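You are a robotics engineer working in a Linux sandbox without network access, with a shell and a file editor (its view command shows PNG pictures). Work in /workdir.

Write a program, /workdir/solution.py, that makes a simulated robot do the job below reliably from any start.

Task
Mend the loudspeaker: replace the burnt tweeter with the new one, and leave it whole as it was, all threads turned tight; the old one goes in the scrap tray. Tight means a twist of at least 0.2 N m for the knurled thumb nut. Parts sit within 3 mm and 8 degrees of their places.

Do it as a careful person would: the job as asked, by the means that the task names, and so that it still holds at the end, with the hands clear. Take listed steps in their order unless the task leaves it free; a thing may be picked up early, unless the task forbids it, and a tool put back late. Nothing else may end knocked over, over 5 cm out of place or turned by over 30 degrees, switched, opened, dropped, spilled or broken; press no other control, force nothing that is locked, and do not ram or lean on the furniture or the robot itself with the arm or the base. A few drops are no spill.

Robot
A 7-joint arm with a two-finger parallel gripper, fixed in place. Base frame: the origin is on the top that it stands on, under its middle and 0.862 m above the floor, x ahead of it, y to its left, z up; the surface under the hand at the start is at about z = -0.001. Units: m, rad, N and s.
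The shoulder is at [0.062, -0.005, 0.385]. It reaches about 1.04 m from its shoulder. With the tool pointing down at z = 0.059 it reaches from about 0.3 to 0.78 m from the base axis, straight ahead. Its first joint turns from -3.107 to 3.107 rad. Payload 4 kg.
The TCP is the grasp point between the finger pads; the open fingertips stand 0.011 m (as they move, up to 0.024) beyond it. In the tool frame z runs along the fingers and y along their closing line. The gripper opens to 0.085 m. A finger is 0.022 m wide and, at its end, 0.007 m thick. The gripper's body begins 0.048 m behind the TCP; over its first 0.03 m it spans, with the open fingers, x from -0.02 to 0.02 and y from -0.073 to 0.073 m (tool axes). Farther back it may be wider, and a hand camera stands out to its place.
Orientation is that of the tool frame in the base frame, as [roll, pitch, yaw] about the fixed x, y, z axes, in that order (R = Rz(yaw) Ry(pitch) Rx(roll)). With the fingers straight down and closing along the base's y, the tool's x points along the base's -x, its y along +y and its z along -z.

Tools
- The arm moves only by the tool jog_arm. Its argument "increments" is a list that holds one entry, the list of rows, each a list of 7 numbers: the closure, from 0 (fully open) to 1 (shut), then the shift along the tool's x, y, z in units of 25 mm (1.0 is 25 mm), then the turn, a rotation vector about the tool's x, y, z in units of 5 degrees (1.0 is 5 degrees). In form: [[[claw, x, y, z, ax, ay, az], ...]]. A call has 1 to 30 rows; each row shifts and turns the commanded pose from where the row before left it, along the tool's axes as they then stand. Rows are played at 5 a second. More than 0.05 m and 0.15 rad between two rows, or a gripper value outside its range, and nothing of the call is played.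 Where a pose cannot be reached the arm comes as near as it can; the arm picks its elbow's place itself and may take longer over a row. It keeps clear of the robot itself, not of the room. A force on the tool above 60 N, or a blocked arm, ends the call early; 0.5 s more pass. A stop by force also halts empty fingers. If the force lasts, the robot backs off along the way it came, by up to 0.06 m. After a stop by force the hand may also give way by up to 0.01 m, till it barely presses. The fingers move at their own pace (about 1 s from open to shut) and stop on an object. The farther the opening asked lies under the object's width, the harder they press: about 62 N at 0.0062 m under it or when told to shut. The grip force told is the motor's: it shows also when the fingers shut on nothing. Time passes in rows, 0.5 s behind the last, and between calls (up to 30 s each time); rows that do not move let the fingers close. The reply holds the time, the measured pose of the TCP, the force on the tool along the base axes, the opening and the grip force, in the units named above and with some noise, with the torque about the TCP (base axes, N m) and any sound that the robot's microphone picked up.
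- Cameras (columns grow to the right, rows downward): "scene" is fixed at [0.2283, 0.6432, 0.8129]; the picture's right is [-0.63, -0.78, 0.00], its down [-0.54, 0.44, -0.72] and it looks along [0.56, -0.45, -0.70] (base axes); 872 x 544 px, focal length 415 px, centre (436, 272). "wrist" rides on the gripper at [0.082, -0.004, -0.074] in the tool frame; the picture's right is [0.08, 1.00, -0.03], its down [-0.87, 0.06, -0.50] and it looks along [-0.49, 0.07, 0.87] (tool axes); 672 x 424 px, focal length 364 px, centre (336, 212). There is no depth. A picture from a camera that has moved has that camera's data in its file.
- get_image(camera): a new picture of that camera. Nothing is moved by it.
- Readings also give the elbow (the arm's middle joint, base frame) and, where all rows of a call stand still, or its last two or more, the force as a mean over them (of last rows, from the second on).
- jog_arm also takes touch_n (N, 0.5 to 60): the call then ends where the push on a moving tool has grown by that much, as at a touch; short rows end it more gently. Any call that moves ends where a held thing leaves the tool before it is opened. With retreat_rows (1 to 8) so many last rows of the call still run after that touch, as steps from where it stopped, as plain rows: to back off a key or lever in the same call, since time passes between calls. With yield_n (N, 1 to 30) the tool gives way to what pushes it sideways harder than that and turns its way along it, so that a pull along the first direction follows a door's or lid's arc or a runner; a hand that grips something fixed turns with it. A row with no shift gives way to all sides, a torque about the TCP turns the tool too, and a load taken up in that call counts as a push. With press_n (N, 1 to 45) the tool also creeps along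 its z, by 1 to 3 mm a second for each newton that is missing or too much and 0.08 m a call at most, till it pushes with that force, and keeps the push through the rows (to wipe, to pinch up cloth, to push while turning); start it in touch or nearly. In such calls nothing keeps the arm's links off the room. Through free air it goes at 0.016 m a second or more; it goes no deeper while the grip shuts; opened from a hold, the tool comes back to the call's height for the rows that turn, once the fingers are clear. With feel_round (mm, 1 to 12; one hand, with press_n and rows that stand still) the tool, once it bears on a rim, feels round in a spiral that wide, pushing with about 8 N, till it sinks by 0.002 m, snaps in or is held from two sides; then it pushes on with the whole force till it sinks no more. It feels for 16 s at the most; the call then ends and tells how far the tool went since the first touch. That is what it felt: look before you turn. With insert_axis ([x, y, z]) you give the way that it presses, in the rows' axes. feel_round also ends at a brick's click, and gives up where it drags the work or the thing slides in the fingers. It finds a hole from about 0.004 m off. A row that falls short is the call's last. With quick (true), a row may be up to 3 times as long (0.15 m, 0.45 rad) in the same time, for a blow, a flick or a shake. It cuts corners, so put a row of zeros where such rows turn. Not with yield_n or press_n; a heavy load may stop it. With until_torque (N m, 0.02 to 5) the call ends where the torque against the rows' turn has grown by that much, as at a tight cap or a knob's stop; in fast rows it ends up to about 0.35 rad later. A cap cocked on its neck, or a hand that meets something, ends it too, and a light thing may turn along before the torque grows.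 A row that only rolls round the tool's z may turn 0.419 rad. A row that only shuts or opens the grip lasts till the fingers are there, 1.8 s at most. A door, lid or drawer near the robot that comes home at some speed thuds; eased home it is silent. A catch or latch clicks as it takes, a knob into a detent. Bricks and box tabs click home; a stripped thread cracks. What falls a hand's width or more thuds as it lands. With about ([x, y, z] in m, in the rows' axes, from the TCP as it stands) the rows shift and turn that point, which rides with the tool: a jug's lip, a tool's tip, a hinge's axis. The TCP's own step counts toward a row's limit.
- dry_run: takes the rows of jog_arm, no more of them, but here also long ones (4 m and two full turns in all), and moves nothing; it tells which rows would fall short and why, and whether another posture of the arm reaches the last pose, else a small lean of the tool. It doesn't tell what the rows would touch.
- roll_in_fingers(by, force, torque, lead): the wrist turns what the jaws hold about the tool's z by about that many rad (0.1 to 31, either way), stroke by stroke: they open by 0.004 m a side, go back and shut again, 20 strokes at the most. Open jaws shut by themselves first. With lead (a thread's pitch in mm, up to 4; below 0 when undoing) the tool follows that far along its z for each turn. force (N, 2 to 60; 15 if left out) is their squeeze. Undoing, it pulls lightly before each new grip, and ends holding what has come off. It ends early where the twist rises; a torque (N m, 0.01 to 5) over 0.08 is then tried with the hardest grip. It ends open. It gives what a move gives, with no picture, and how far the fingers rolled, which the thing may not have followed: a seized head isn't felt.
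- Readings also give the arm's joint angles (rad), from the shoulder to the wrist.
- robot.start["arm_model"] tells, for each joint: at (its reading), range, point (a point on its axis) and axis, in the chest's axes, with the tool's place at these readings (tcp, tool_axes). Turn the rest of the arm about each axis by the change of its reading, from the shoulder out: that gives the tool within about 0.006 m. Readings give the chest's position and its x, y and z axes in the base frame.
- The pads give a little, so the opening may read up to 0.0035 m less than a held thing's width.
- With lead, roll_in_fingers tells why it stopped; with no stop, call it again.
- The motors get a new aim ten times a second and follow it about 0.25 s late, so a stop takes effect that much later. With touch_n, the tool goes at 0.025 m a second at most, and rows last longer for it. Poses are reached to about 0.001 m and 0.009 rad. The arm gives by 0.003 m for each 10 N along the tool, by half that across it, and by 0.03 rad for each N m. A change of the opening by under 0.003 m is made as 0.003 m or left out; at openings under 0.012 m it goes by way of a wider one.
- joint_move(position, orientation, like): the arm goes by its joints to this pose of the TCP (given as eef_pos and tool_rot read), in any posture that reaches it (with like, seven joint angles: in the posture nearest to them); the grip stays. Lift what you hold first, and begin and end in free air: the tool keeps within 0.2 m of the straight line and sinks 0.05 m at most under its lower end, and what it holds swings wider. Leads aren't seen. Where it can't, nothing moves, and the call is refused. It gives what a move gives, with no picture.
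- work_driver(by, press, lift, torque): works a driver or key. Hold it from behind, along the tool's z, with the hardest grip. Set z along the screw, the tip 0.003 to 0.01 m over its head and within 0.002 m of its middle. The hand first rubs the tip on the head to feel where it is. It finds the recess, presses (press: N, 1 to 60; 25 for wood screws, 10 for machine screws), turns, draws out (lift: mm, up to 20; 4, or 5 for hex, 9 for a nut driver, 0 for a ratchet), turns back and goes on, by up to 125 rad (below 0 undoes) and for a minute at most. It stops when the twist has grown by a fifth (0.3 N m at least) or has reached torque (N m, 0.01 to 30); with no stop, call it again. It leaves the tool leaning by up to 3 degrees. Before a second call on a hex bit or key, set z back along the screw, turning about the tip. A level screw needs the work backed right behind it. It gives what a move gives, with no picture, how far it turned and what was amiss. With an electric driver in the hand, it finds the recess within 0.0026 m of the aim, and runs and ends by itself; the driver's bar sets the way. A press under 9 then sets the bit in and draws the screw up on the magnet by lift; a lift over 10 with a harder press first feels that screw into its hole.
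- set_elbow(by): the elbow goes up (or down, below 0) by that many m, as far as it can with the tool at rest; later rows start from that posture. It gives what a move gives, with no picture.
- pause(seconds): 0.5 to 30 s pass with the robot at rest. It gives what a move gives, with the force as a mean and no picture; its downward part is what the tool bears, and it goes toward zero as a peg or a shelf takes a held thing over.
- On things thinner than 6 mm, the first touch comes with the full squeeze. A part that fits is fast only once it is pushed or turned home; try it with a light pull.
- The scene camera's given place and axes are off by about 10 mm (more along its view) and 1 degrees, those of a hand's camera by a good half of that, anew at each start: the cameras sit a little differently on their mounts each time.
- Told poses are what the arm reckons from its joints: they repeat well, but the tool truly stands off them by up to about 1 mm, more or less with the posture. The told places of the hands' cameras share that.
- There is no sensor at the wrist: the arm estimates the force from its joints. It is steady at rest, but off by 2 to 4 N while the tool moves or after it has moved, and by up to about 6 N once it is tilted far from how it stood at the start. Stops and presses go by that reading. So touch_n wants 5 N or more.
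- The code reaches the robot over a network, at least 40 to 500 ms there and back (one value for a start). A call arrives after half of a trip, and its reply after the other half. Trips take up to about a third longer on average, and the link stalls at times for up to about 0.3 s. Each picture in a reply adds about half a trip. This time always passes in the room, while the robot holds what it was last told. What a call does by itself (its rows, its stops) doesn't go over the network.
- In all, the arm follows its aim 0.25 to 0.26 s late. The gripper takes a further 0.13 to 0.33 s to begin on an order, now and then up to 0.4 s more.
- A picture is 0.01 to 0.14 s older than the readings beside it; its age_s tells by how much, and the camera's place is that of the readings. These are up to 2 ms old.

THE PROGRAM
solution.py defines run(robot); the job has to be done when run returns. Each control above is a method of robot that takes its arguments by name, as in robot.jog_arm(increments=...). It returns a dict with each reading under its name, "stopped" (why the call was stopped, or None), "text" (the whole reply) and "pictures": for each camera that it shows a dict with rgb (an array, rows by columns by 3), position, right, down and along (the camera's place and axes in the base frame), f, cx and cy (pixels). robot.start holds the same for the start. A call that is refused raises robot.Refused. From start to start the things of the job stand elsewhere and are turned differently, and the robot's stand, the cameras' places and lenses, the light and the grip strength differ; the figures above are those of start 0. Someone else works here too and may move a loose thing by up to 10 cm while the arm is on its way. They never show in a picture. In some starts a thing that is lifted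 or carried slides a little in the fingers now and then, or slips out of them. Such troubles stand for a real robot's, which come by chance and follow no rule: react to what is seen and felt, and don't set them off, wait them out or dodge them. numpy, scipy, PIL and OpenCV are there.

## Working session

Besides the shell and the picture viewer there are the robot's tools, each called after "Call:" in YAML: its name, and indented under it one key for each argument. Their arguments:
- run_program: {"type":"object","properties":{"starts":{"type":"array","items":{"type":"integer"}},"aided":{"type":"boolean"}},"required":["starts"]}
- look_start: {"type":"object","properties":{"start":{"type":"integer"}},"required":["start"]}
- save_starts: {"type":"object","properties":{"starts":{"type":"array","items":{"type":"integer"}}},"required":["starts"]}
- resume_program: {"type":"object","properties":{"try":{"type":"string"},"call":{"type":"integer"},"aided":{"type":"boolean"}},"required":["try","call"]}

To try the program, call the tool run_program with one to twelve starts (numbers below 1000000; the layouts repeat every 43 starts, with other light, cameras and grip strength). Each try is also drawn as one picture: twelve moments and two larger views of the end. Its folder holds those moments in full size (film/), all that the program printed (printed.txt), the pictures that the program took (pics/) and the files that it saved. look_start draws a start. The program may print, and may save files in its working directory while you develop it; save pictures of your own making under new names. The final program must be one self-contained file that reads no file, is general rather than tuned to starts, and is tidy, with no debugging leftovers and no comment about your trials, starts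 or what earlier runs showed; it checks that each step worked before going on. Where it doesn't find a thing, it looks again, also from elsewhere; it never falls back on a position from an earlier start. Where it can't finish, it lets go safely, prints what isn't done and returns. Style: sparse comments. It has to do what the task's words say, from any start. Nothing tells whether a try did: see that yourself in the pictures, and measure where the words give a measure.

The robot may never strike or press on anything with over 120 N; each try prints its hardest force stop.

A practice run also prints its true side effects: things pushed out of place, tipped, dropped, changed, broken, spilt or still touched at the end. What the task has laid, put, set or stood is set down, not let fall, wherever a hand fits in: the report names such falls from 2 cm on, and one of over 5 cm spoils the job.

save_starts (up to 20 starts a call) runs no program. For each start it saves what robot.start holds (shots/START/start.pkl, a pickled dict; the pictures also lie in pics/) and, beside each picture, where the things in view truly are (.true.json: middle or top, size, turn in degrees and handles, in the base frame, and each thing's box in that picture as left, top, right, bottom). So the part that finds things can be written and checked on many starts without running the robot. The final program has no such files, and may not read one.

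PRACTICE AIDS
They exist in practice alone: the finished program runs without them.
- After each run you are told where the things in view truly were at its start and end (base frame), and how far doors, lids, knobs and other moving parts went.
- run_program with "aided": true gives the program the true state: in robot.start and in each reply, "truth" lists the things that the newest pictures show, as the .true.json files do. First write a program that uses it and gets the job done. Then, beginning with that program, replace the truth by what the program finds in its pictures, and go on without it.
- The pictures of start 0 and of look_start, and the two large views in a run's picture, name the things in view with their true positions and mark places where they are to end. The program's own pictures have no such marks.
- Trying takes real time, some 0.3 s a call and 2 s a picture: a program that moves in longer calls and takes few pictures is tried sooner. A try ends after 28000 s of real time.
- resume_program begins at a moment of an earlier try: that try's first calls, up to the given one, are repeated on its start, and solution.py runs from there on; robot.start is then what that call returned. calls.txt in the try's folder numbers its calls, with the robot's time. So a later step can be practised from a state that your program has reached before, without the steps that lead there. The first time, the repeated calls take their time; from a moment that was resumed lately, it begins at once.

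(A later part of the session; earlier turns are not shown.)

Call:
run_program:
  starts: [32,33,34,35,36,37,38,39,40,41,42,22]
  aided: true

```text
start 32: the program ran to its end; ended at 857 s after 576 calls; force stops 0; side effects: none; picture: runs/022_start32/film.png
truly, at the start (base frame, m): bookshelf loudspeaker cabinet middle [0.55, -0.09, 0.069], turned 165.0 degrees; new tweeter middle [0.363, -0.013, 0.021], turned -132.0 degrees; tweeter clamp bracket middle [0.485, -0.073, 0.119], turned 165.0 degrees; knurled thumb nut middle [0.497, -0.026, 0.131], turned 16.0 degrees; knurled thumb nut middle [0.472, -0.12, 0.131], turned -74.0 degrees; burnt tweeter middle [0.485, -0.073, 0.115], turned 165.0 degrees; scrap tray top [0.817, -0.17, 0.007], turned -18.0 degrees
truly, at the end (base frame, m): bookshelf loudspeaker cabinet middle [0.55, -0.089, 0.069], turned 164.0 degrees; new tweeter middle [0.485, -0.07, 0.115], turned 103.0 degrees; tweeter clamp bracket middle [0.484, -0.07, 0.119], turned 164.0 degrees; knurled thumb nut middle [0.498, -0.024, 0.13], turned 94.0 degrees; knurled thumb nut middle [0.472, -0.118, 0.13], turned -118.0 degrees; burnt tweeter middle [0.818, -0.17, 0.024], turned 161.0 degrees; scrap tray top [0.818, -0.17, 0.007], turned -18.0 degrees; repair board middle [0.584, -0.083, -0.002], turned 170.0 degrees; power valve middle [0.36, -0.239, 0.024], turned -86.0 degrees; compact disc middle [0.459, -0.282, -0.006], turned -76.0 degrees; power valve middle [0.305, -0.253, 0.024], turned -44.0 degrees; carbon record brush middle [0.607, -0.277, 0.011], turned 3.0 degrees; power valve middle [0.251, -0.228, 0.024], turned -154.0 degrees; work bench middle drawer middle [0.51, -0.152, -0.132], slid to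 0.0 (shut 0.0, open 0.351)
truly, parts that move: remote stop key slides from 0 (shut) to 2 (open) mm: -0 at the start, -0 to -0 on the way, -0 at the end; remote next key slides from 0 (shut) to 2 (open) mm: -0 at the start, -0 to -0 on the way, -0 at the end; remote pause key slides from 0 (shut) to 2 (open) mm: -0 at the start, -0 to -0 on the way, -0 at the end; remote track three key slides from 0 (shut) to 2 (open) mm: -0 at the start, -0 to -0 on the way, -0 at the end; remote play key slides from 0 (shut) to 2 (open) mm: -0 at the start, -0 to -0 on the way, -0 at the end; remote track six key slides from 0 (shut) to 2 (open) mm: -0 at the start, -0 to -0 on the way, -0 at the end; work bench middle drawer slides from 0 (shut) to 351 (open) mm: 0 at the start, 0 to 0 on the way, 0 at the end; valve tester test key slides from 0 (shut) to 2 (open) mm: -0 at the start, -0 to -0 on the way, -0 at the end
The new tweeter is fitted, the thumb nuts are tight, and the burnt tweeter is in the tray.

start 33: the program ran to its end; ended at 977 s after 667 calls; force stops 0; side effects: none; picture: runs/022_start33/film.png
truly, at the start (base frame, m): bookshelf loudspeaker cabinet middle [0.577, -0.03, 0.069], turned 159.0 degrees; new tweeter middle [0.342, -0.035, 0.021], turned 16.0 degrees; tweeter clamp bracket middle [0.512, -0.005, 0.118], turned 159.0 degrees; knurled thumb nut middle [0.53, 0.042, 0.129], turned 159.0 degrees; knurled thumb nut middle [0.494, -0.052, 0.129], turned -113.0 degrees; burnt tweeter middle [0.512, -0.005, 0.114], turned 159.0 degrees; scrap tray top [0.807, -0.097, 0.007], turned 74.0 degrees
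truly, at the end (base frame, m): bookshelf loudspeaker cabinet middle [0.573, -0.032, 0.069], turned 159.0 degrees; new tweeter middle [0.508, -0.008, 0.114], turned 75.0 degrees; tweeter clamp bracket middle [0.507, -0.007, 0.118], turned 159.0 degrees; knurled thumb nut middle [0.526, 0.04, 0.129], turned -2.0 degrees; knurled thumb nut middle [0.49, -0.054, 0.129], turned 155.0 degrees; burnt tweeter middle [0.806, -0.099, 0.025], turned 152.0 degrees; scrap tray top [0.806, -0.097, 0.007], turned 74.0 degrees; repair board middle [0.58, -0.046, -0.001], turned 174.0 degrees; carbon record brush middle [0.616, -0.249, 0.011], turned 9.0 degrees; power valve middle [0.352, -0.253, 0.025], turned -98.0 degrees; compact disc middle [0.475, -0.263, -0.005], turned -134.0 degrees; power valve middle [0.288, -0.21, 0.025], turned -102.0 degrees; remote stop key middle [0.697, -0.28, 0.014], slid to -0.0 (shut 0.0, open 0.002); scrap tray middle [0.806, -0.097, 0.014], turned 74.0 degrees; remote next key middle [0.72, -0.274, 0.014], slid to -0.0 (shut 0.0, open 0.002); remote pause key middle [0.701, -0.295, 0.014], slid to -0.0 (shut 0.0, open 0.002)
truly, parts that move: remote stop key slides from 0 (shut) to 2 (open) mm: -0 at the start, -0 to -0 on the way, -0 at the end; remote next key slides from 0 (shut) to 2 (open) mm: -0 at the start, -0 to -0 on the way, -0 at the end; remote track three key slides from 0 (shut) to 2 (open) mm: -0 at the start, -0 to -0 on the way, -0 at the end; remote pause key slides from 0 (shut) to 2 (open) mm: -0 at the start, -0 to -0 on the way, -0 at the end; remote track six key slides from 0 (shut) to 2 (open) mm: -0 at the start, -0 to -0 on the way, -0 at the end; remote play key slides from 0 (shut) to 2 (open) mm: -0 at the start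, -0 to -0 on the way, -0 at the end; work bench middle drawer slides from 0 (shut) to 351 (open) mm: 0 at the start, 0 to 0 on the way, 0 at the end; remote open key slides from 0 (shut) to 2 (open) mm: -0 at the start, -0 to -0 on the way, -0 at the end
The new tweeter is fitted, the thumb nuts are tight, and the burnt tweeter is in the tray.

start 34: the program ran to its end; ended at 1238 s after 832 calls; force stops 0; side effects: none; picture: runs/022_start34/film.png
truly, at the start (base frame, m): bookshelf loudspeaker cabinet middle [0.365, 0.376, 0.073], turned -159.0 degrees; new tweeter middle [0.204, 0.245, 0.023], turned -10.0 degrees; tweeter clamp bracket middle [0.3, 0.351, 0.125], turned -159.0 degrees; knurled thumb nut middle [0.282, 0.398, 0.137], turned -84.0 degrees; knurled thumb nut middle [0.318, 0.304, 0.137], turned 18.0 degrees; burnt tweeter middle [0.3, 0.351, 0.121], turned -159.0 degrees; scrap tray top [0.58, 0.466, 0.008], turned 172.0 degrees; loudspeaker leaflet middle [0.671, 0.047, 0.149], turned -141.0 degrees; power valve middle [0.367, 0.098, 0.027], turned 6.0 degrees; velvet record pad middle [0.645, 0.177, 0.012], turned 29.0 degrees; compact disc middle [0.488, 0.132, -0.005], turned -101.0 degrees; carbon record brush middle [0.57, 0.275, 0.01], turned 52.0 degrees; remote stop key middle [0.628, 0.263, 0.015], slid to -0.0 (shut 0.0, open 0.002); remote pause key middle [0.644, 0.253, 0.015], slid to -0.0 (shut 0.0, open 0.002); remote open key middle [0.66, 0.243, 0.015], slid to -0.0 (shut 0.0, open 0.002); remote next key middle [0.643, 0.287, 0.015], slid to -0.0 (shut 0.0, open 0.002)
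truly, at the end (base frame, m): bookshelf loudspeaker cabinet middle [0.362, 0.376, 0.073], turned -159.0 degrees; new tweeter middle [0.296, 0.35, 0.121], turned -104.0 degrees; tweeter clamp bracket middle [0.296, 0.35, 0.124], turned -160.0 degrees; knurled thumb nut middle [0.279, 0.398, 0.136], turned -52.0 degrees; knurled thumb nut middle [0.314, 0.304, 0.136], turned 90.0 degrees; burnt tweeter middle [0.579, 0.466, 0.027], turned -171.0 degrees; scrap tray top [0.579, 0.466, 0.008], turned 172.0 degrees; repair board middle [0.372, 0.364, -0.001], turned -141.0 degrees; power valve middle [0.367, 0.098, 0.027], turned 6.0 degrees; carbon record brush middle [0.57, 0.275, 0.01], turned 52.0 degrees; compact disc middle [0.488, 0.132, -0.005], turned -101.0 degrees; scrap tray middle [0.579, 0.466, 0.016], turned 172.0 degrees; work bench middle drawer middle [0.371, 0.25, -0.14], slid to 0.0 (shut 0.0, open 0.375)
truly, parts that move: remote stop key slides from 0 (shut) to 2 (open) mm: -0 at the start, -0 to -0 on the way, -0 at the end; remote pause key slides from 0 (shut) to 2 (open) mm: -0 at the start, -0 to -0 on the way, -0 at the end; remote open key slides from 0 (shut) to 2 (open) mm: -0 at the start, -0 to -0 on the way, -0 at the end; remote next key slides from 0 (shut) to 2 (open) mm: -0 at the start, -0 to -0 on the way, -0 at the end; remote track three key slides from 0 (shut) to 2 (open) mm: -0 at the start, -0 to -0 on the way, -0 at the end; remote track six key slides from 0 (shut) to 2 (open) mm: -0 at the start, -0 to -0 on the way, -0 at the end; remote play key slides from 0 (shut) to 2 (open) mm: -0 at the start, -0 to -0 on the way, -0 at the end; work bench middle drawer slides from 0 (shut) to 375 (open) mm: 0 at the start, 0 to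 0 on the way, 0 at the end
The new tweeter is fitted, the thumb nuts are tight, and the burnt tweeter is in the tray.

start 35: the program ran to its end; ended at 923 s after 562 calls; force stops 0; side effects: none; picture: runs/022_start35/film.png
truly, at the start (base frame, m): bookshelf loudspeaker cabinet middle [0.539, -0.049, 0.065], turned 176.0 degrees; new tweeter middle [0.318, -0.128, 0.017], turned -141.0 degrees; tweeter clamp bracket middle [0.472, -0.045, 0.114], turned 176.0 degrees; knurled thumb nut middle [0.475, 0.004, 0.125], turned 176.0 degrees; knurled thumb nut middle [0.469, -0.093, 0.125], turned 176.0 degrees; burnt tweeter middle [0.472, -0.044, 0.111], turned 176.0 degrees; scrap tray top [0.818, -0.114, 0.003], turned -85.0 degrees
truly, at the end (base frame, m): bookshelf loudspeaker cabinet middle [0.539, -0.049, 0.065], turned 176.0 degrees; new tweeter middle [0.471, -0.045, 0.11], turned -112.0 degrees; tweeter clamp bracket middle [0.47, -0.044, 0.114], turned 176.0 degrees; knurled thumb nut middle [0.475, 0.004, 0.125], turned -96.0 degrees; knurled thumb nut middle [0.468, -0.093, 0.125], turned -65.0 degrees; burnt tweeter middle [0.819, -0.114, 0.021], turned 169.0 degrees; scrap tray top [0.818, -0.114, 0.003], turned -85.0 degrees; repair board middle [0.581, -0.069, -0.005], turned 177.0 degrees; power valve middle [0.376, -0.265, 0.02], turned -55.0 degrees; power valve middle [0.322, -0.264, 0.02], turned -108.0 degrees; power valve middle [0.253, -0.261, 0.02], turned -68.0 degrees; compact disc middle [0.483, -0.308, -0.009], turned -63.0 degrees; carbon record brush middle [0.638, -0.25, 0.003], turned -13.0 degrees; work bench middle drawer middle [0.518, -0.145, -0.134], slid to 0.0 (shut 0.0, open 0.347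)
truly, parts that move: remote stop key slides from 0 (shut) to 2 (open) mm: -0 at the start, -0 to -0 on the way, -0 at the end; remote next key slides from 0 (shut) to 2 (open) mm: -0 at the start, -0 to -0 on the way, -0 at the end; remote track three key slides from 0 (shut) to 2 (open) mm: -0 at the start, -0 to -0 on the way, -0 at the end; remote pause key slides from 0 (shut) to 2 (open) mm: -0 at the start, -0 to -0 on the way, -0 at the end; remote play key slides from 0 (shut) to 2 (open) mm: -0 at the start, -0 to -0 on the way, -0 at the end; work bench middle drawer slides from 0 (shut) to 347 (open) mm: 0 at the start, 0 to 0 on the way, 0 at the end; work bench right drawer slides from 0 (shut) to 347 (open) mm: 0 at the start, 0 to 0 on the way, 0 at the end; record washer suction lips slides from 0 (shut) to 3 (open) mm: -0 at the start, -0 to -0 on the way, -0 at the end
The new tweeter is fitted, the thumb nuts are tight, and the burnt tweeter is in the tray.

start 36: the program ran to its end; ended at 963 s after 612 calls; force stops 0; side effects: none; picture: runs/022_start36/film.png
truly, at the start (base frame, m): bookshelf loudspeaker cabinet middle [0.589, -0.105, 0.07], turned 160.0 degrees; new tweeter middle [0.361, -0.087, 0.023], turned 95.0 degrees; tweeter clamp bracket middle [0.527, -0.082, 0.119], turned 160.0 degrees; knurled thumb nut middle [0.543, -0.038, 0.13], turned 160.0 degrees; knurled thumb nut middle [0.511, -0.127, 0.13], turned 47.0 degrees; burnt tweeter middle [0.527, -0.082, 0.116], turned 160.0 degrees; scrap tray top [0.789, -0.238, 0.01], turned 60.0 degrees; power valve middle [0.302, -0.282, 0.029], turned -104.0 degrees; power valve middle [0.424, -0.263, 0.029], turned -97.0 degrees; compact disc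 middle [0.477, -0.374, -0.003], turned -93.0 degrees; loudspeaker leaflet middle [0.541, -0.573, 0.15], turned 166.0 degrees
truly, at the end (base frame, m): bookshelf loudspeaker cabinet middle [0.588, -0.105, 0.07], turned 160.0 degrees; new tweeter middle [0.526, -0.082, 0.115], turned 148.0 degrees; tweeter clamp bracket middle [0.526, -0.081, 0.119], turned 159.0 degrees; knurled thumb nut middle [0.543, -0.037, 0.13], turned -101.0 degrees; knurled thumb nut middle [0.51, -0.126, 0.13], turned -123.0 degrees; burnt tweeter middle [0.789, -0.239, 0.027], turned 150.0 degrees; scrap tray top [0.788, -0.238, 0.01], turned 60.0 degrees; repair board middle [0.579, -0.128, 0.001], turned 165.0 degrees; power valve middle [0.424, -0.263, 0.029], turned -97.0 degrees; power valve middle [0.302, -0.282, 0.029], turned -104.0 degrees; carbon record brush middle [0.636, -0.321, 0.012], turned -15.0 degrees; compact disc middle [0.477, -0.374, -0.003], turned -93.0 degrees; scrap tray middle [0.788, -0.238, 0.018], turned 60.0 degrees
truly, parts that move: remote stop key slides from 0 (shut) to 2 (open) mm: -0 at the start, -0 to -0 on the way, -0 at the end; remote next key slides from 0 (shut) to 2 (open) mm: -0 at the start, -0 to -0 on the way, -0 at the end; remote pause key slides from 0 (shut) to 2 (open) mm: -0 at the start, -0 to -0 on the way, -0 at the end; remote play key slides from 0 (shut) to 2 (open) mm: -0 at the start, -0 to -0 on the way, -0 at the end; work bench middle drawer slides from 0 (shut) to 373 (open) mm: 0 at the start, 0 to 0 on the way, 0 at the end; remote open key slides from 0 (shut) to 2 (open) mm: -0 at the start, -0 to -0 on the way, -0 at the end; remote track three key slides from 0 (shut) to 2 (open) mm: -0 at the start, -0 to -0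 on the way, -0 at the end; remote track one key slides from 0 (shut) to 2 (open) mm: -0 at the start, -0 to -0 on the way, -0 at the end
The new tweeter is fitted, the thumb nuts are tight, and the burnt tweeter is in the tray.

start 37: the program ran to its end; ended at 840 s after 550 calls; force stops 0; side effects: none; picture: runs/022_start37/film.png
truly, at the start (base frame, m): bookshelf loudspeaker cabinet middle [0.528, -0.13, 0.076], turned 169.0 degrees; new tweeter middle [0.265, -0.155, 0.027], turned -49.0 degrees; tweeter clamp bracket middle [0.463, -0.117, 0.127], turned 169.0 degrees; knurled thumb nut middle [0.472, -0.069, 0.139], turned 41.0 degrees; knurled thumb nut middle [0.453, -0.164, 0.138], turned 169.0 degrees; burnt tweeter middle [0.463, -0.117, 0.123], turned 169.0 degrees; scrap tray top [0.735, -0.189, 0.012], turned 0.0 degrees; loudspeaker leaflet middle [0.512, -0.527, 0.143], turned 172.0 degrees; power valve middle [0.288, -0.297, 0.03], turned -103.0 degrees; compact disc middle [0.412, -0.309, 0.0], turned -146.0 degrees; power valve middle [0.24, -0.255, 0.03], turned -99.0 degrees; carbon record brush middle [0.552, -0.313, 0.013], turned -11.0 degrees; power valve middle [0.166, -0.256, 0.03], turned -58.0 degrees; valve tester cord middle [0.242, -0.562, 0.017]; velvet record pad middle [0.594, -0.44, 0.018], turned -2.0 degrees; valve tester test key middle [0.063, -0.344, 0.074], slid to -0.0 (shut 0.0, open 0.002)
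truly, at the end (base frame, m): bookshelf loudspeaker cabinet middle [0.529, -0.129, 0.076], turned 168.0 degrees; new tweeter middle [0.463, -0.115, 0.123], turned -27.0 degrees; tweeter clamp bracket middle [0.463, -0.115, 0.127], turned 168.0 degrees; knurled thumb nut middle [0.474, -0.068, 0.138], turned -63.0 degrees; knurled thumb nut middle [0.454, -0.162, 0.138], turned -56.0 degrees; burnt tweeter middle [0.736, -0.19, 0.031], turned 167.0 degrees; repair board middle [0.528, -0.122, 0.004], turned 172.0 degrees; compact disc middle [0.412, -0.309, 0.0], turned -146.0 degrees; power valve middle [0.288, -0.297, 0.03], turned -103.0 degrees; power valve middle [0.24, -0.255, 0.03], turned -99.0 degrees; scrap tray middle [0.735, -0.189, 0.02], turned 0.0 degrees; power valve middle [0.166, -0.256, 0.03], turned -58.0 degrees; work bench middle drawer middle [0.457, -0.192, -0.125], slid to 0.0 (shut 0.0, open 0.348)
truly, parts that move: valve tester test key slides from 0 (shut) to 2 (open) mm: -0 at the start, -0 to -0 on the way, -0 at the end; remote stop key slides from 0 (shut) to 2 (open) mm: -0 at the start, -0 to -0 on the way, -0 at the end; remote next key slides from 0 (shut) to 2 (open) mm: -0 at the start, -0 to -0 on the way, -0 at the end; remote pause key slides from 0 (shut) to 2 (open) mm: -0 at the start, -0 to -0 on the way, -0 at the end; remote track three key slides from 0 (shut) to 2 (open) mm: -0 at the start, -0 to -0 on the way, -0 at the end; remote play key slides from 0 (shut) to 2 (open) mm: -0 at the start, -0 to -0 on the way, -0 at the end; work bench middle drawer slides from 0 (shut) to 348 (open) mm: 0 at the start, 0 to 0 on the way, 0 at the end; work bench right drawer slides from 0 (shut) to 348 (open) mm: 0 at the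 start, 0 to 0 on the way, 0 at the end
The new tweeter is fitted, the thumb nuts are tight, and the burnt tweeter is in the tray.

start 38: the program ran to its end; ended at 702 s after 271 calls; force stops 0; side effects: none; picture: runs/022_start38/film.png
truly, at the start (base frame, m): bookshelf loudspeaker cabinet middle [0.689, -0.142, 0.07], turned 165.0 degrees; new tweeter middle [0.512, -0.07, 0.021], turned -27.0 degrees; tweeter clamp bracket middle [0.614, -0.122, 0.121], turned 165.0 degrees; knurled thumb nut middle [0.629, -0.068, 0.131], turned 165.0 degrees; knurled thumb nut middle [0.6, -0.176, 0.133], turned -75.0 degrees; burnt tweeter middle [0.614, -0.122, 0.117], turned 165.0 degrees; power valve middle [0.322, -0.205, 0.027], turned -150.0 degrees
truly, at the end (base frame, m): bookshelf loudspeaker cabinet middle [0.69, -0.142, 0.07], turned 165.0 degrees; new tweeter middle [0.513, -0.069, 0.021], turned -27.0 degrees; tweeter clamp bracket middle [0.429, -0.124, 0.007], turned 0.0 degrees; knurled thumb nut middle [0.689, -0.076, 0.12], turned -116.0 degrees; knurled thumb nut middle [0.656, -0.197, 0.12], turned -147.0 degrees; burnt tweeter middle [0.616, -0.121, 0.116], turned 157.0 degrees; repair board middle [0.666, -0.118, -0.001], turned 171.0 degrees; power valve middle [0.486, -0.293, 0.027], turned -143.0 degrees; carbon record brush middle [0.683, -0.316, 0.009], turned 1.0 degrees; compact disc middle [0.568, -0.356, -0.006], turned -81.0 degrees; scrap tray middle [0.877, -0.206, 0.016], turned -11.0 degrees; power valve middle [0.322, -0.205, 0.027], turned -150.0 degrees; power valve middle [0.389, -0.323, 0.027], turned -121.0 degrees; remote stop key middle [0.781, -0.377, 0.016], slid to -0.0 (shut 0.0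, open 0.002); remote pause key middle [0.785, -0.393, 0.016], slid to -0.0 (shut 0.0, open 0.002); remote track three key middle [0.832, -0.366, 0.016], slid to -0.0 (shut 0.0, open 0.002)
truly, parts that move: remote track three key slides from 0 (shut) to 2 (open) mm: -0 at the start, -0 to -0 on the way, -0 at the end; remote track six key slides from 0 (shut) to 2 (open) mm: -0 at the start, -0 to -0 on the way, -0 at the end; remote track eight key slides from 0 (shut) to 2 (open) mm: -0 at the start, -0 to -0 on the way, -0 at the end; remote stop key slides from 0 (shut) to 2 (open) mm: -0 at the start, -0 to -0 on the way, -0 at the end; remote next key slides from 0 (shut) to 2 (open) mm: -0 at the start, -0 to -0 on the way, -0 at the end; remote pause key slides from 0 (shut) to 2 (open) mm: -0 at the start, -0 to -0 on the way, -0 at the end; remote play key slides from 0 (shut) to 2 (open) mm: -0 at the start, -0 to -0 on the way, -0 at the end; remote track five key slides from 0 (shut) to 2 (open) mm: -0 at the start, -0 to -0 on the way, -0 at the end
Stopped: a move was cut short (out of reach). Not done: putting the burnt tweeter in the tray, fitting the new tweeter, fitting the bracket, fitting the first thumb nut, fitting the second thumb nut, tightening the thumb nuts, the last check.

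start 39: the program ran to its end; ended at 887 s after 566 calls; force stops 0; side effects: none; picture: runs/022_start39/film.png
truly, at the start (base frame, m): bookshelf loudspeaker cabinet middle [0.535, -0.079, 0.071], turned 168.0 degrees; new tweeter middle [0.326, -0.038, 0.023], turned -60.0 degrees; tweeter clamp bracket middle [0.468, -0.065, 0.121], turned 168.0 degrees; knurled thumb nut middle [0.478, -0.017, 0.131], turned 168.0 degrees; knurled thumb nut middle [0.458, -0.113, 0.133], turned -39.0 degrees; burnt tweeter middle [0.468, -0.065, 0.117], turned 168.0 degrees; scrap tray top [0.742, -0.176, 0.009], turned 43.0 degrees; repair board middle [0.559, -0.089, 0.001], turned 168.0 degrees; carbon record brush middle [0.553, -0.289, 0.014], turned 16.0 degrees; compact disc middle [0.441, -0.252, -0.002], turned -98.0 degrees; power valve middle [0.325, -0.205, 0.026], turned -80.0 degrees; remote stop key middle [0.627, -0.324, 0.015], slid to -0.0 (shut 0.0, open 0.002); remote next key middle [0.652, -0.322, 0.015], slid to -0.0 (shut 0.0, open 0.002); remote pause key middle [0.629, -0.341, 0.015], slid to -0.0 (shut 0.0, open 0.002); scrap tray middle [0.742, -0.176, 0.016], turned 43.0 degrees; remote track three key middle [0.678, -0.32, 0.015], slid to -0.0 (shut 0.0, open 0.002)
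truly, at the end (base frame, m): bookshelf loudspeaker cabinet middle [0.536, -0.076, 0.071], turned 167.0 degrees; new tweeter middle [0.469, -0.061, 0.117], turned -138.0 degrees; tweeter clamp bracket middle [0.469, -0.06, 0.12], turned 167.0 degrees; knurled thumb nut middle [0.48, -0.013, 0.131], turned -119.0 degrees; knurled thumb nut middle [0.459, -0.11, 0.131], turned -33.0 degrees; burnt tweeter middle [0.743, -0.176, 0.026], turned 161.0 degrees; scrap tray top [0.742, -0.176, 0.009], turned 43.0 degrees; power valve middle [0.325, -0.205, 0.026], turned -80.0 degrees; power valve middle [0.258, -0.204, 0.026], turned -105.0 degrees; repair board middle [0.56, -0.089, 0.001], turned 168.0 degrees; compact disc middle [0.441, -0.252, -0.002], turned -98.0 degrees; power valve middle [0.187, -0.195, 0.026], turned -150.0 degrees; carbon record brush middle [0.553, -0.289, 0.014], turned 16.0 degrees; valve tester test key middle [0.097, -0.275, 0.069], slid to -0.0 (shut 0.0, open 0.002)
truly, parts that move: remote stop key slides from 0 (shut) to 2 (open) mm: -0 at the start, -0 to -0 on the way, -0 at the end; remote next key slides from 0 (shut) to 2 (open) mm: -0 at the start, -0 to -0 on the way, -0 at the end; remote pause key slides from 0 (shut) to 2 (open) mm: -0 at the start, -0 to -0 on the way, -0 at the end; remote track three key slides from 0 (shut) to 2 (open) mm: -0 at the start, -0 to -0 on the way, -0 at the end; valve tester test key slides from 0 (shut) to 2 (open) mm: -0 at the start, -0 to -0 on the way, -0 at the end; remote track six key slides from 0 (shut) to 2 (open) mm: -0 at the start, -0 to -0 on the way, -0 at the end; remote track two key slides from 0 (shut) to 2 (open) mm: -0 at the start, -0 to -0 on the way, -0 at the end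; remote play key slides from 0 (shut) to 2 (open) mm: -0 at the start, -0 to -0 on the way, -0 at the end
The new tweeter is fitted, the thumb nuts are tight, and the burnt tweeter is in the tray.

start 40: the program ran to its end; ended at 855 s after 556 calls; force stops 0; side effects: none; picture: runs/022_start40/film.png
truly, at the start (base frame, m): bookshelf loudspeaker cabinet middle [0.574, 0.206, 0.074], turned -165.0 degrees; new tweeter middle [0.385, 0.077, 0.025], turned -21.0 degrees; tweeter clamp bracket middle [0.508, 0.188, 0.125], turned -165.0 degrees; knurled thumb nut middle [0.495, 0.236, 0.135], turned -165.0 degrees; knurled thumb nut middle [0.521, 0.141, 0.137], turned -122.0 degrees; burnt tweeter middle [0.508, 0.188, 0.121], turned -165.0 degrees; scrap tray top [0.809, 0.175, 0.011], turned -168.0 degrees; loudspeaker leaflet middle [0.73, -0.252, 0.153], turned -172.0 degrees; power valve middle [0.355, -0.118, 0.03], turned -92.0 degrees; power valve middle [0.377, -0.055, 0.03], turned -98.0 degrees; compact disc middle [0.529, -0.058, -0.002], turned -111.0 degrees; velvet record pad middle [0.679, -0.142, 0.017], turned 10.0 degrees; carbon record brush middle [0.647, -0.05, 0.017], turned 43.0 degrees; power valve middle [0.305, -0.11, 0.03], turned -40.0 degrees; valve tester cord middle [0.432, -0.387, 0.016]; valve tester plug middle [0.545, -0.504, 0.052], turned -171.0 degrees
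truly, at the end (base frame, m): bookshelf loudspeaker cabinet middle [0.575, 0.207, 0.074], turned -166.0 degrees; new tweeter middle [0.508, 0.189, 0.121], turned 21.0 degrees; tweeter clamp bracket middle [0.508, 0.189, 0.124], turned -166.0 degrees; knurled thumb nut middle [0.496, 0.238, 0.135], turned -58.0 degrees; knurled thumb nut middle [0.521, 0.142, 0.136], turned 169.0 degrees; burnt tweeter middle [0.81, 0.174, 0.029], turned -174.0 degrees; scrap tray top [0.81, 0.175, 0.011], turned -168.0 degrees; repair board middle [0.572, 0.165, 0.002], turned -171.0 degrees; power valve middle [0.377, -0.055, 0.03], turned -98.0 degrees; compact disc middle [0.529, -0.058, -0.002], turned -111.0 degrees; carbon record brush middle [0.647, -0.05, 0.017], turned 43.0 degrees; power valve middle [0.355, -0.118, 0.03], turned -92.0 degrees; power valve middle [0.305, -0.11, 0.03], turned -40.0 degrees; scrap tray middle [0.81, 0.175, 0.019], turned -168.0 degrees
truly, parts that move: work bench middle drawer slides from 0 (shut) to 379 (open) mm: 0 at the start, 0 to 0 on the way, 0 at the end; remote stop key slides from 0 (shut) to 2 (open) mm: -0 at the start, -0 to -0 on the way, -0 at the end; remote next key slides from 0 (shut) to 2 (open) mm: -0 at the start, -0 to -0 on the way, -0 at the end; remote track three key slides from 0 (shut) to 2 (open) mm: -0 at the start, -0 to -0 on the way, -0 at the end; remote pause key slides from 0 (shut) to 2 (open) mm: -0 at the start, -0 to -0 on the way, -0 at the end; valve tester test key slides from 0 (shut) to 2 (open) mm: -0 at the start, -0 to -0 on the way, -0 at the end; record washer suction lips slides from 0 (shut) to 3 (open) mm: -0 at the start, -0 to -0 on the way, -0 at the end; work bench right drawer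 slides from 0 (shut) to 379 (open) mm: 0 at the start, 0 to 0 on the way, 0 at the end
The new tweeter is fitted, the thumb nuts are tight, and the burnt tweeter is in the tray.

start 41: the program did not end by itself; ended at 17864 s after 21405 calls; force stops 0; side effects: ls nut2 is still touched; picture: runs/022_start41/film.png
truly, at the start (base frame, m): bookshelf loudspeaker cabinet middle [0.546, 0.034, 0.068], turned 176.0 degrees; new tweeter middle [0.375, 0.035, 0.023], turned -98.0 degrees; tweeter clamp bracket middle [0.476, 0.039, 0.115], turned 176.0 degrees; knurled thumb nut middle [0.479, 0.089, 0.126], turned 115.0 degrees; knurled thumb nut middle [0.472, -0.012, 0.125], turned 176.0 degrees; burnt tweeter middle [0.476, 0.039, 0.111], turned 176.0 degrees; scrap tray top [0.753, -0.031, 0.01], turned 48.0 degrees; power valve middle [0.422, -0.154, 0.028], turned -137.0 degrees; power valve middle [0.339, -0.159, 0.028], turned -52.0 degrees; loudspeaker leaflet middle [0.592, -0.381, 0.141], turned 177.0 degrees; power valve middle [0.271, -0.176, 0.028], turned -118.0 degrees; compact disc middle [0.515, -0.192, -0.001], turned -126.0 degrees; carbon record brush middle [0.644, -0.147, 0.016], turned -4.0 degrees; velvet record pad middle [0.63, -0.278, 0.016], turned 0.0 degrees
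truly, at the end (base frame, m): bookshelf loudspeaker cabinet middle [0.546, 0.035, 0.068], turned 176.0 degrees; new tweeter middle [0.476, 0.04, 0.111], turned 6.0 degrees; tweeter clamp bracket middle [0.476, 0.041, 0.115], turned 176.0 degrees; knurled thumb nut middle [0.479, 0.091, 0.129], turned 158.0 degrees; knurled thumb nut middle [0.472, -0.01, 0.129], turned 114.0 degrees; repair board middle [0.569, 0.023, 0.002], turned 177.0 degrees; power valve middle [0.339, -0.159, 0.028], turned -52.0 degrees; work bench middle drawer middle [0.505, -0.053, -0.126], slid to 0.0 (shut 0.0, open 0.348); power valve middle [0.271, -0.176, 0.028], turned -118.0 degrees; loudspeaker leaflet middle [0.592, -0.381, 0.141], turned 177.0 degrees
truly, parts that move: remote stop key slides from 0 (shut) to 2 (open) mm: -0 at the start, -0 to -0 on the way, -0 at the end; remote next key slides from 0 (shut) to 2 (open) mm: -0 at the start, -0 to -0 on the way, -0 at the end; remote pause key slides from 0 (shut) to 2 (open) mm: -0 at the start, -0 to -0 on the way, -0 at the end; work bench middle drawer slides from 0 (shut) to 348 (open) mm: 0 at the start, 0 to 0 on the way, 0 at the end; record washer suction lips slides from 0 (shut) to 3 (open) mm: -0 at the start, -0 to -0 on the way, -0 at the end; remote track six key slides from 0 (shut) to 2 (open) mm: -0 at the start, -0 to -0 on the way, -0 at the end; remote track three key slides from 0 (shut) to 2 (open) mm: -0 at the start, -0 to -0 on the way, -0 at the end; remote track eight key slides from 0 (shut) to 2 (open) mm: -0 at the start, -0 to -0 on the way, -0 at the end

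start 42: the program ran to its end; ended at 951 s after 652 calls; force stops 0; side effects: none; picture: runs/022_start42/film.png
truly, at the start (base frame, m): bookshelf loudspeaker cabinet middle [0.555, -0.15, 0.071], turned 149.0 degrees; new tweeter middle [0.316, -0.114, 0.022], turned 132.0 degrees; tweeter clamp bracket middle [0.5, -0.116, 0.122], turned 149.0 degrees; knurled thumb nut middle [0.524, -0.076, 0.133], turned 149.0 degrees; knurled thumb nut middle [0.476, -0.156, 0.133], turned -104.0 degrees; burnt tweeter middle [0.5, -0.116, 0.118], turned 149.0 degrees; scrap tray top [0.79, -0.262, 0.008], turned 150.0 degrees; repair board middle [0.571, -0.163, -0.001], turned 167.0 degrees
truly, at the end (base frame, m): bookshelf loudspeaker cabinet middle [0.558, -0.15, 0.071], turned 148.0 degrees; new tweeter middle [0.503, -0.116, 0.117], turned 162.0 degrees; tweeter clamp bracket middle [0.502, -0.116, 0.121], turned 148.0 degrees; knurled thumb nut middle [0.527, -0.076, 0.132], turned 114.0 degrees; knurled thumb nut middle [0.478, -0.155, 0.132], turned -68.0 degrees; burnt tweeter middle [0.79, -0.263, 0.026], turned 149.0 degrees; scrap tray top [0.791, -0.263, 0.008], turned 150.0 degrees; repair board middle [0.572, -0.163, -0.001], turned 167.0 degrees; power valve middle [0.393, -0.296, 0.025], turned -91.0 degrees; power valve middle [0.302, -0.275, 0.025], turned -103.0 degrees; power valve middle [0.263, -0.303, 0.025], turned -109.0 degrees; compact disc middle [0.479, -0.375, -0.005], turned -79.0 degrees; carbon record brush middle [0.615, -0.352, 0.012], turned 3.0 degrees
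truly, parts that move: remote stop key slides from 0 (shut) to 2 (open) mm: -0 at the start, -0 to -0 on the way, -0 at the end; remote next key slides from 0 (shut) to 2 (open) mm: -0 at the start, -0 to -0 on the way, -0 at the end; remote pause key slides from 0 (shut) to 2 (open) mm: -0 at the start, -0 to -0 on the way, -0 at the end; work bench middle drawer slides from 0 (shut) to 346 (open) mm: 0 at the start, 0 to 0 on the way, 0 at the end; work bench right drawer slides from 0 (shut) to 346 (open) mm: 0 at the start, 0 to 0 on the way, 0 at the end; record washer suction lips slides from 0 (shut) to 3 (open) mm: -0 at the start, -0 to -0 on the way, -0 at the end; remote track three key slides from 0 (shut) to 2 (open) mm: -0 at the start, -0 to -0 on the way, -0 at the end; remote track six key slides from 0 (shut) to 2 (open) mm: -0 at the start, -0 to -0 on the way, -0 at the end
The new tweeter is fitted, the thumb nuts are tight, and the burnt tweeter is in the tray.

start 22: the program ran to its end; ended at 1061 s after 669 calls; force stops 0; side effects: none; picture: runs/022_start22/film.png
truly, at the start (base frame, m): bookshelf loudspeaker cabinet middle [0.667, 0.171, 0.062], turned -161.0 degrees; new tweeter middle [0.405, 0.135, 0.019], turned 94.0 degrees; tweeter clamp bracket middle [0.61, 0.151, 0.107], turned -161.0 degrees; knurled thumb nut middle [0.596, 0.192, 0.117], turned -1.0 degrees; knurled thumb nut middle [0.625, 0.11, 0.116], turned -161.0 degrees; burnt tweeter middle [0.61, 0.151, 0.103], turned -161.0 degrees; scrap tray top [0.888, 0.219, 0.007], turned 63.0 degrees; repair board middle [0.662, 0.2, -0.001], turned -165.0 degrees; power valve middle [0.555, -0.012, 0.024], turned -68.0 degrees; power valve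 middle [0.472, -0.063, 0.024], turned -79.0 degrees
truly, at the end (base frame, m): bookshelf loudspeaker cabinet middle [0.67, 0.16, 0.062], turned -168.0 degrees; new tweeter middle [0.611, 0.148, 0.103], turned 78.0 degrees; tweeter clamp bracket middle [0.611, 0.147, 0.106], turned -169.0 degrees; knurled thumb nut middle [0.602, 0.19, 0.116], turned -33.0 degrees; knurled thumb nut middle [0.62, 0.106, 0.116], turned 144.0 degrees; burnt tweeter middle [0.89, 0.217, 0.023], turned -145.0 degrees; scrap tray top [0.889, 0.219, 0.007], turned 63.0 degrees; power valve middle [0.555, -0.012, 0.024], turned -68.0 degrees; repair board middle [0.663, 0.199, -0.001], turned -165.0 degrees; power valve middle [0.472, -0.063, 0.024], turned -79.0 degrees; compact disc middle [0.611, -0.037, -0.005], turned -117.0 degrees; power valve middle [0.423, -0.075, 0.024], turned -66.0 degrees; carbon record brush middle [0.753, 0.023, 0.009], turned -40.0 degrees; velvet record pad middle [0.774, -0.072, 0.011], turned 18.0 degrees; work bench middle drawer middle [0.615, 0.103, -0.126], slid to 0.0 (shut 0.0, open 0.338); loudspeaker leaflet middle [0.789, -0.177, 0.134], turned -166.0 degrees
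truly, parts that move: remote stop key slides from 0 (shut) to 2 (open) mm: -0 at the start, -0 to -0 on the way, -0 at the end; remote next key slides from 0 (shut) to 2 (open) mm: -0 at the start, -0 to -0 on the way, -0 at the end; remote track three key slides from 0 (shut) to 2 (open) mm: -0 at the start, -0 to -0 on the way, -0 at the end; remote pause key slides from 0 (shut) to 2 (open) mm: -0 at the start, -0 to -0 on the way, -0 at the end; remote track six key slides from 0 (shut) to 2 (open) mm: -0 at the start, -0 to -0 on the way, -0 at the end; remote play key slides from 0 (shut) to 2 (open) mm: -0 at the start, -0 to -0 on the way, -0 at the end; work bench middle drawer slides from 0 (shut) to 338 (open) mm: 0 at the start, 0 to 0 on the way, 0 at the end; valve tester test key slides from 0 (shut) to 2 (open) mm: -0 at the start, -0 to -0 on the way, -0 at the end
The new tweeter is fitted, the thumb nuts are tight, and the burnt tweeter is in the tray.
```

```bash
cd /workdir; grep -n "STEP" runs/022_start41/log.txt | tail -2; N=$(grep -n "STEP" runs/022_start41/log.txt | tail -1 | cut -d: -f1); sed -n "$((N+28)),$((N+75))p" runs/022_start41/log.txt | cut -c1-190
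```

```text
318:STEP fitting the second thumb nut
353:STEP tightening the thumb nuts
290 529.1 jog_ 1  [0.4797, 0.0903, 0.1493] F [1.0, 0.7, -1.1] Tz -0.07 w 0.0269 44.5 j3/7 1.255 -0.571  
291 530.0 jog_ 1  [0.4798, 0.0905, 0.1492] F [1.1, 0.7, -0.5] Tz -0.06 w 0.0269 44.4 j3/7 1.431 -0.799  
292 530.9 jog_ 1  [0.4799, 0.0904, 0.1492] F [2.0, 1.7, -1.8] Tz -0.04 w 0.0269 45.2 j3/7 1.485 -1.077  
293 531.9 jog_ 1  [0.48, 0.0903, 0.1492] F [1.6, -0.7, -0.4] Tz -0.07 w 0.0269 44.4 j3/7 1.539 -1.36  
294 532.8 jog_ 1  [0.4801, 0.0903, 0.1491] F [0.8, -0.7, -1.8] Tz -0.15 w 0.0269 44.5 j3/7 1.588 -1.651  
295 533.8 jog_ 1  [0.4801, 0.0903, 0.149] F [0.3, -0.1, -0.4] Tz -0.16 w 0.0269 45.1 j3/7 1.634 -1.943  
296 534.7 jog_ 1  [0.4801, 0.0902, 0.149] F [2.7, 0.0, 1.2] Tz -0.11 w 0.0269 44.4 j3/7 1.676 -2.227  
297 535.6 jog_ 1  [0.4801, 0.0901, 0.149] F [2.8, -2.0, -0.1] Tz -0.19 w 0.0269 45.0 j3/7 1.716 -2.522  
298 536.5 jog_ 1  [0.4799, 0.09, 0.1489] F [3.3, -3.3, -0.5] Tz -0.07 w 0.0269 44.5 j3/7 1.758 -2.808  
299 538.5 jog_ 1  [0.4798, 0.0899, 0.1489] F [3.4, -1.4, -1.9] Tz 0.0 w 0.0269 44.6 j3/7 1.983 -3.06  
300 539.4 jog_ 1  [0.4797, 0.0899, 0.1489] F [3.3, -1.4, -1.9] Tz 0.0 w 0.0269 44.7 j3/7 1.983 -3.058  {'out of reach, approached as far as the arm can': 'row 1 (row 1: joint 7 at its end (1
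301 540.2 jog_ 1  [0.4797, 0.09, 0.1489] F [3.2, -1.2, -1.9] Tz 0.02 w 0.0269 44.9 j3/7 1.983 -3.058  {'out of reach, approached as far as the arm can': 'row 1 (row 1: joint 7 at its end (1 
302 541.0 jog_ 1  [0.4797, 0.09, 0.1489] F [3.3, -1.3, -1.9] Tz 0.01 w 0.0269 44.6 j3/7 1.983 -3.058  {'out of reach, approached as far as the arm can': 'row 1 (row 1: joint 7 at its end (1 
303 541.9 jog_ 1  [0.4797, 0.09, 0.1489] F [3.3, -1.2, -1.9] Tz 0.01 w 0.0269 44.8 j3/7 1.983 -3.058  {'out of reach, approached as far as the arm can': 'row 1 (row 1: joint 7 at its end (1 
304 542.7 jog_ 1  [0.4797, 0.09, 0.1489] F [3.2, -1.1, -1.9] Tz 0.01 w 0.0269 44.9 j3/7 1.983 -3.058  {'out of reach, approached as far as the arm can': 'row 1 (row 1: joint 7 at its end (1 
305 543.5 jog_ 1  [0.4797, 0.0901, 0.1489] F [3.3, -1.1, -1.9] Tz 0.02 w 0.0269 44.9 j3/7 1.983 -3.058  {'out of reach, approached as far as the arm can': 'row 1 (row 1: joint 7 at its end (
306 544.3 jog_ 1  [0.4797, 0.0901, 0.1489] F [3.3, -1.0, -2.0] Tz 0.01 w 0.0269 45.4 j3/7 1.983 -3.058  {'out of reach, approached as far as the arm can': 'row 1 (row 1: joint 7 at its end (
307 545.2 jog_ 1  [0.4797, 0.0901, 0.1489] F [3.2, -1.0, -1.9] Tz 0.01 w 0.0269 45.2 j3/7 1.983 -3.058  {'out of reach, approached as far as the arm can': 'row 1 (row 1: joint 7 at its end (
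308 546.0 jog_ 1  [0.4797, 0.0901, 0.1489] F [3.2, -1.0, -1.9] Tz 0.01 w 0.0269 44.9 j3/7 1.983 -3.058  {'out of reach, approached as far as the arm can': 'row 1 (row 1: joint 7 at its end (
309 546.9 jog_ 1  [0.4797, 0.0901, 0.1489] F [3.1, -0.9, -1.9] Tz 0.0 w 0.0269 45.2 j3/7 1.983 -3.058  {'out of reach, approached as far as the arm can': 'row 1 (row 1: joint 7 at its end (1
310 547.7 jog_ 1  [0.4797, 0.0901, 0.1489] F [3.2, -0.9, -1.9] Tz 0.01 w 0.0269 44.4 j3/7 1.983 -3.058  {'out of reach, approached as far as the arm can': 'row 1 (row 1: joint 7 at its end (
311 548.6 jog_ 1  [0.4797, 0.0902, 0.1489] F [3.2, -0.8, -1.9] Tz 0.02 w 0.0269 45.2 j3/7 1.983 -3.058  {'out of reach, approached as far as the arm can': 'row 1 (row 1: joint 7 at its end (
312 549.4 jog_ 1  [0.4796, 0.0902, 0.1489] F [3.1, -0.8, -1.9] Tz 0.0 w 0.0269 44.4 j3/7 1.983 -3.058  {'out of reach, approached as far as the arm can': 'row 1 (row 1: joint 7 at its end (1
313 550.2 jog_ 1  [0.4796, 0.0902, 0.1489] F [3.1, -0.8, -1.9] Tz 0.0 w 0.0269 45.2 j3/7 1.983 -3.058  {'out of reach, approached as far as the arm can': 'row 1 (row 1: joint 7 at its end (1
314 551.1 jog_ 1  [0.4796, 0.0902, 0.1489] F [3.0, -0.7, -1.9] Tz 0.0 w 0.0269 44.7 j3/7 1.983 -3.058  {'out of reach, approached as far as the arm can': 'row 1 (row 1: joint 7 at its end (1
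315 551.9 jog_ 1  [0.4796, 0.0902, 0.1489] F [3.0, -0.7, -1.9] Tz 0.0 w 0.0269 44.8 j3/7 1.983 -3.06  {'out of reach, approached as far as the arm can': 'row 1 (row 1: joint 7 at its end (1 
316 552.7 jog_ 1  [0.4796, 0.0902, 0.1489] F [3.1, -0.6, -1.9] Tz 0.0 w 0.0269 44.6 j3/7 1.983 -3.06  {'out of reach, approached as far as the arm can': 'row 1 (row 1: joint 7 at its end (1 
317 553.5 jog_ 1  [0.4796, 0.0903, 0.1489] F [3.0, -0.6, -1.9] Tz -0.01 w 0.0269 45.0 j3/7 1.983 -3.06  {'out of reach, approached as far as the arm can': 'row 1 (row 1: joint 7 at its end (
318 554.4 jog_ 1  [0.4796, 0.0903, 0.1489] F [3.0, -0.6, -1.9] Tz -0.01 w 0.0269 44.8 j3/7 1.983 -3.06  {'out of reach, approached as far as the arm can': 'row 1 (row 1: joint 7 at its end (
319 555.2 jog_ 1  [0.4796, 0.0903, 0.1489] F [3.0, -0.6, -1.9] Tz 0.0 w 0.0269 44.6 j3/7 1.983 -3.06  {'out of reach, approached as far as the arm can': 'row 1 (row 1: joint 7 at its end (1 
320 556.0 jog_ 1  [0.4796, 0.0903, 0.1489] F [3.0, -0.5, -1.9] Tz 0.0 w 0.0269 45.1 j3/7 1.981 -3.058  {'out of reach, approached as far as the arm can': 'row 1 (row 1: joint 7 at its end (1
321 556.8 jog_ 1  [0.4796, 0.0903, 0.1489] F [2.9, -0.4, -1.9] Tz 0.0 w 0.0269 45.0 j3/7 1.981 -3.056  {'out of reach, approached as far as the arm can': 'row 1 (row 1: joint 7 at its end (1
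322 557.6 jog_ 1  [0.4796, 0.0903, 0.1489] F [2.9, -0.2, -1.9] Tz -0.01 w 0.0269 44.9 j3/7 1.981 -3.056  {'out of reach, approached as far as the arm can': 'row 1 (row 1: joint 7 at its end 
323 558.5 jog_ 1  [0.4796, 0.0903, 0.1489] F [2.8, -0.2, -1.9] Tz -0.01 w 0.0269 44.5 j3/7 1.981 -3.056  {'out of reach, approached as far as the arm can': 'row 1 (row 1: joint 7 at its end 
324 559.3 jog_ 1  [0.4796, 0.0904, 0.1489] F [2.8, -0.2, -1.9] Tz 0.0 w 0.0269 45.0 j3/7 1.981 -3.058  {'out of reach, approached as far as the arm can': 'row 1 (row 1: joint 7 at its end (1
325 560.2 jog_ 1  [0.4796, 0.0904, 0.1489] F [2.8, -0.1, -1.9] Tz -0.01 w 0.0269 44.4 j3/7 1.981 -3.058  {'out of reach, approached as far as the arm can': 'row 1 (row 1: joint 7 at its end 
326 561.0 jog_ 1  [0.4796, 0.0904, 0.1489] F [2.8, -0.1, -1.9] Tz -0.01 w 0.0269 44.4 j3/7 1.981 -3.058  {'out of reach, approached as far as the arm can': 'row 1 (row 1: joint 7 at its end 
327 561.8 jog_ 1  [0.4796, 0.0903, 0.149] F [2.7, 0.0, -1.9] Tz 0.0 w 0.0269 43.9 j3/7 1.981 -3.058  {'out of reach, approached as far as the arm can': 'row 1 (row 1: joint 7 at its end (1 i
328 562.6 jog_ 1  [0.4796, 0.0903, 0.149] F [2.7, 0.1, -1.9] Tz 0.0 w 0.0269 44.9 j3/7 1.981 -3.058  {'out of reach, approached as far as the arm can': 'row 1 (row 1: joint 7 at its end (1 i
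329 563.5 jog_ 1  [0.4796, 0.0903, 0.149] F [2.7, 0.1, -1.9] Tz 0.0 w 0.0269 44.1 j3/7 1.981 -3.058  {'out of reach, approached as far as the arm can': 'row 1 (row 1: joint 7 at its end (1 i
330 564.3 jog_ 1  [0.4796, 0.0903, 0.149] F [2.7, 0.2, -1.9] Tz 0.01 w 0.0269 44.7 j3/7 1.981 -3.058  {'out of reach, approached as far as the arm can': 'row 1 (row 1: joint 7 at its end (1 
331 565.1 jog_ 1  [0.4796, 0.0903, 0.149] F [2.7, 0.2, -1.9] Tz 0.0 w 0.0269 44.8 j3/7 1.981 -3.058  {'out of reach, approached as far as the arm can': 'row 1 (row 1: joint 7 at its end (1 i
332 565.9 jog_ 1  [0.4796, 0.0903, 0.149] F [2.6, 0.2, -1.9] Tz 0.0 w 0.0269 44.9 j3/7 1.981 -3.058  {'out of reach, approached as far as the arm can': 'row 1 (row 1: joint 7 at its end (1 i
333 566.8 jog_ 1  [0.4796, 0.0903, 0.149] F [2.6, 0.3, -1.9] Tz 0.01 w 0.0269 44.9 j3/7 1.981 -3.058  {'out of reach, approached as far as the arm can': 'row 1 (row 1: joint 7 at its end (1 
334 567.6 jog_ 1  [0.4796, 0.0903, 0.149] F [2.7, 0.4, -1.9] Tz 0.0 w 0.0269 45.2 j3/7 1.981 -3.058  {'out of reach, approached as far as the arm can': 'row 1 (row 1: joint 7 at its end (1 i
335 568.4 jog_ 1  [0.4796, 0.0903, 0.149] F [2.6, 0.4, -1.9] Tz 0.01 w 0.0269 44.9 j3/7 1.981 -3.058  {'out of reach, approached as far as the arm can': 'row 1 (row 1: joint 7 at its end (1 
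336 569.2 jog_ 1  [0.4796, 0.0904, 0.149] F [2.6, 0.4, -1.9] Tz 0.01 w 0.0269 44.9 j3/7 1.981 -3.058  {'out of reach, approached as far as the arm can': 'row 1 (row 1: joint 7 at its end (1 
337 570.1 jog_ 1  [0.4796, 0.0904, 0.149] F [2.5, 0.4, -1.9] Tz 0.01 w 0.0269 44.4 j3/7 1.981 -3.058  {'out of reach, approached as far as the arm can': 'row 1 (row 1: joint 7 at its end (1 
```

```bash
cd /workdir && N=$(grep -n "STEP" runs/022_start38/log.txt | tail -1 | cut -d: -f1); sed -n "$((N)),$((N+30))p" runs/022_start38/log.txt | cut -c1-330
```

```text
STEP putting the burnt tweeter in the tray
187 412.3 jog_ 16  [0.7924, -0.1796, 0.2229] F [-1.2, -0.5, 0.1] Tz 0.06 w 0.0849 0.1 j3/7 -1.52 0.456  
188 PIC books [0.69, -0.142, 0.07] 165 0 | new t [0.513, -0.069, 0.021] -27 0 | tweet [0.429, -0.124, 0.007] 0 0 | knurl [0.689, -0.076, 0.12] -116 0 | knurl [0.656, -0.197, 0.12] -147 0 | burnt [0.615, -0.121, 0.116] 164 0 | scrap [0.877, -0.206, 0.007] -11  | scrap [0.877, -0.206, 0.016] -11 0
tray 0.9579 9 [0.878,-0.207,0.004] [56.,46.4] ERR 0.7 -1.2 0.6 yaw 0.4
grip burnt tweeter 6.4266 lean 0.45
grip burnt tweeter 7.3251 lean 0.5
grip burnt tweeter 6.4261 lean 0.45
grip burnt tweeter 6.4262 lean 0.45
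grip burnt tweeter 6.0784 lean 0.4
grip burnt tweeter 7.3247 lean 0.5
grip burnt tweeter 7.3247 lean 0.5
grip burnt tweeter 6.4261 lean 0.45
grip burnt tweeter 5.7278 lean 0.4
grip burnt tweeter 5.7278 lean 0.4
189 431.0 jog_ 6  [0.606, -0.1191, 0.1884] F [0.8, -0.1, 0.8] Tz -0.02 w 0.0849 0.0 j3/7 -1.475 1.196  
190 PIC books [0.69, -0.142, 0.07] 165 0 | new t [0.513, -0.069, 0.021] -27 0 | tweet [0.429, -0.124, 0.007] 0 0 | knurl [0.689, -0.076, 0.12] -116 0 | knurl [0.656, -0.197, 0.12] -147 0 | burnt [0.615, -0.121, 0.116] 164 0 | scrap [0.877, -0.206, 0.016] -11 0
track burnt tweeter moved [0.534,-0.311,-0.] 0.0 q 0.92 ERR 0.6 -0.4 1.1
191 432.7 jog_ 1  [0.6062, -0.1197, 0.1875] F [1.0, 0.37, 1.29] Tz -0.05 w 0.0567 0.1 j3/7 -1.477 1.194  
192 434.5 jog_ 6 touch=12 [0.6066, -0.12, 0.1669] F [1.1, -0.3, 0.4] Tz 0.18 w 0.0567 0.0 j3/7 -1.51 1.21  
193 437.6 jog_ 12 touch=8 [0.6065, -0.1202, 0.1429] F [-1.2, -0.4, 0.9] Tz 0.2 w 0.0567 0.1 j3/7 -1.548 1.227  
194 439.5 jog_ 1  [0.6064, -0.1201, 0.143] F [-1.03, -0.24, 1.07] Tz 0.21 w 0.0428 43.0 j3/7 -1.548 1.227  
195 441.5 jog_ 7 touch=12 [0.6066, -0.1201, 0.1689] F [0.6, -0.7, -0.8] Tz -0.18 w 0.0428 42.8 j3/7 -1.511 1.21  
196 443.8 jog_ 12  [0.8323, -0.1764, 0.1965] F [0.2, -0.4, -0.8] Tz 0.07 w 0.0428 43.0 j3/7 -1.522 0.506  {'out of reach, approached as far as the arm can': 'row 8 (row 8: joint 1 at its end (1 is at the shoulder); short by 0.031 m and 0.0 rad)'}
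TROUBLE a move was cut short (out of reach)
197 444.7 jog_ 1  [0.8323, -0.1763, 0.1986] F [0.8, -1.0, -1.2] Tz 0.02 w 0.0428 43.5 j3/7 -1.522 0.503  
198 446.1 jog_ 4  [0.7354, -0.1631, 0.2252] F [0.1, -0.2, -0.2] Tz -0.02 w 0.0428 43.0 j3/7 -1.489 0.653  
199 PIC books [0.69, -0.142, 0.07] 165 0 | new t [0.513, -0.069, 0.021] -27 0 | tweet [0.429, -0.124, 0.007] 0 0 | knurl [0.689, -0.076, 0.12] -116 0 | knurl [0.656, -0.197, 0.12] -147 0 | burnt [0.742, -0.165, 0.198] 160 6 | scrap [0.877, -0.206, 0.007] -11  | scrap [0.877, -0.206, 0.016] -11 0
inhand burnt tweeter [0.4,-0.131,-0.756] [0.256,-1.267,-0.018] 0.97 0.99 ERR -0.3 0.3 0.4 tilt 6
tray 0.9309 9 [0.879,-0.208,0.004] [57.4,44.2] ERR 2.0 -1.5 0.6 yaw -2.6
grip burnt tweeter 6.4257 lean 0.45
grip burnt tweeter 7.3242 lean 0.5
```

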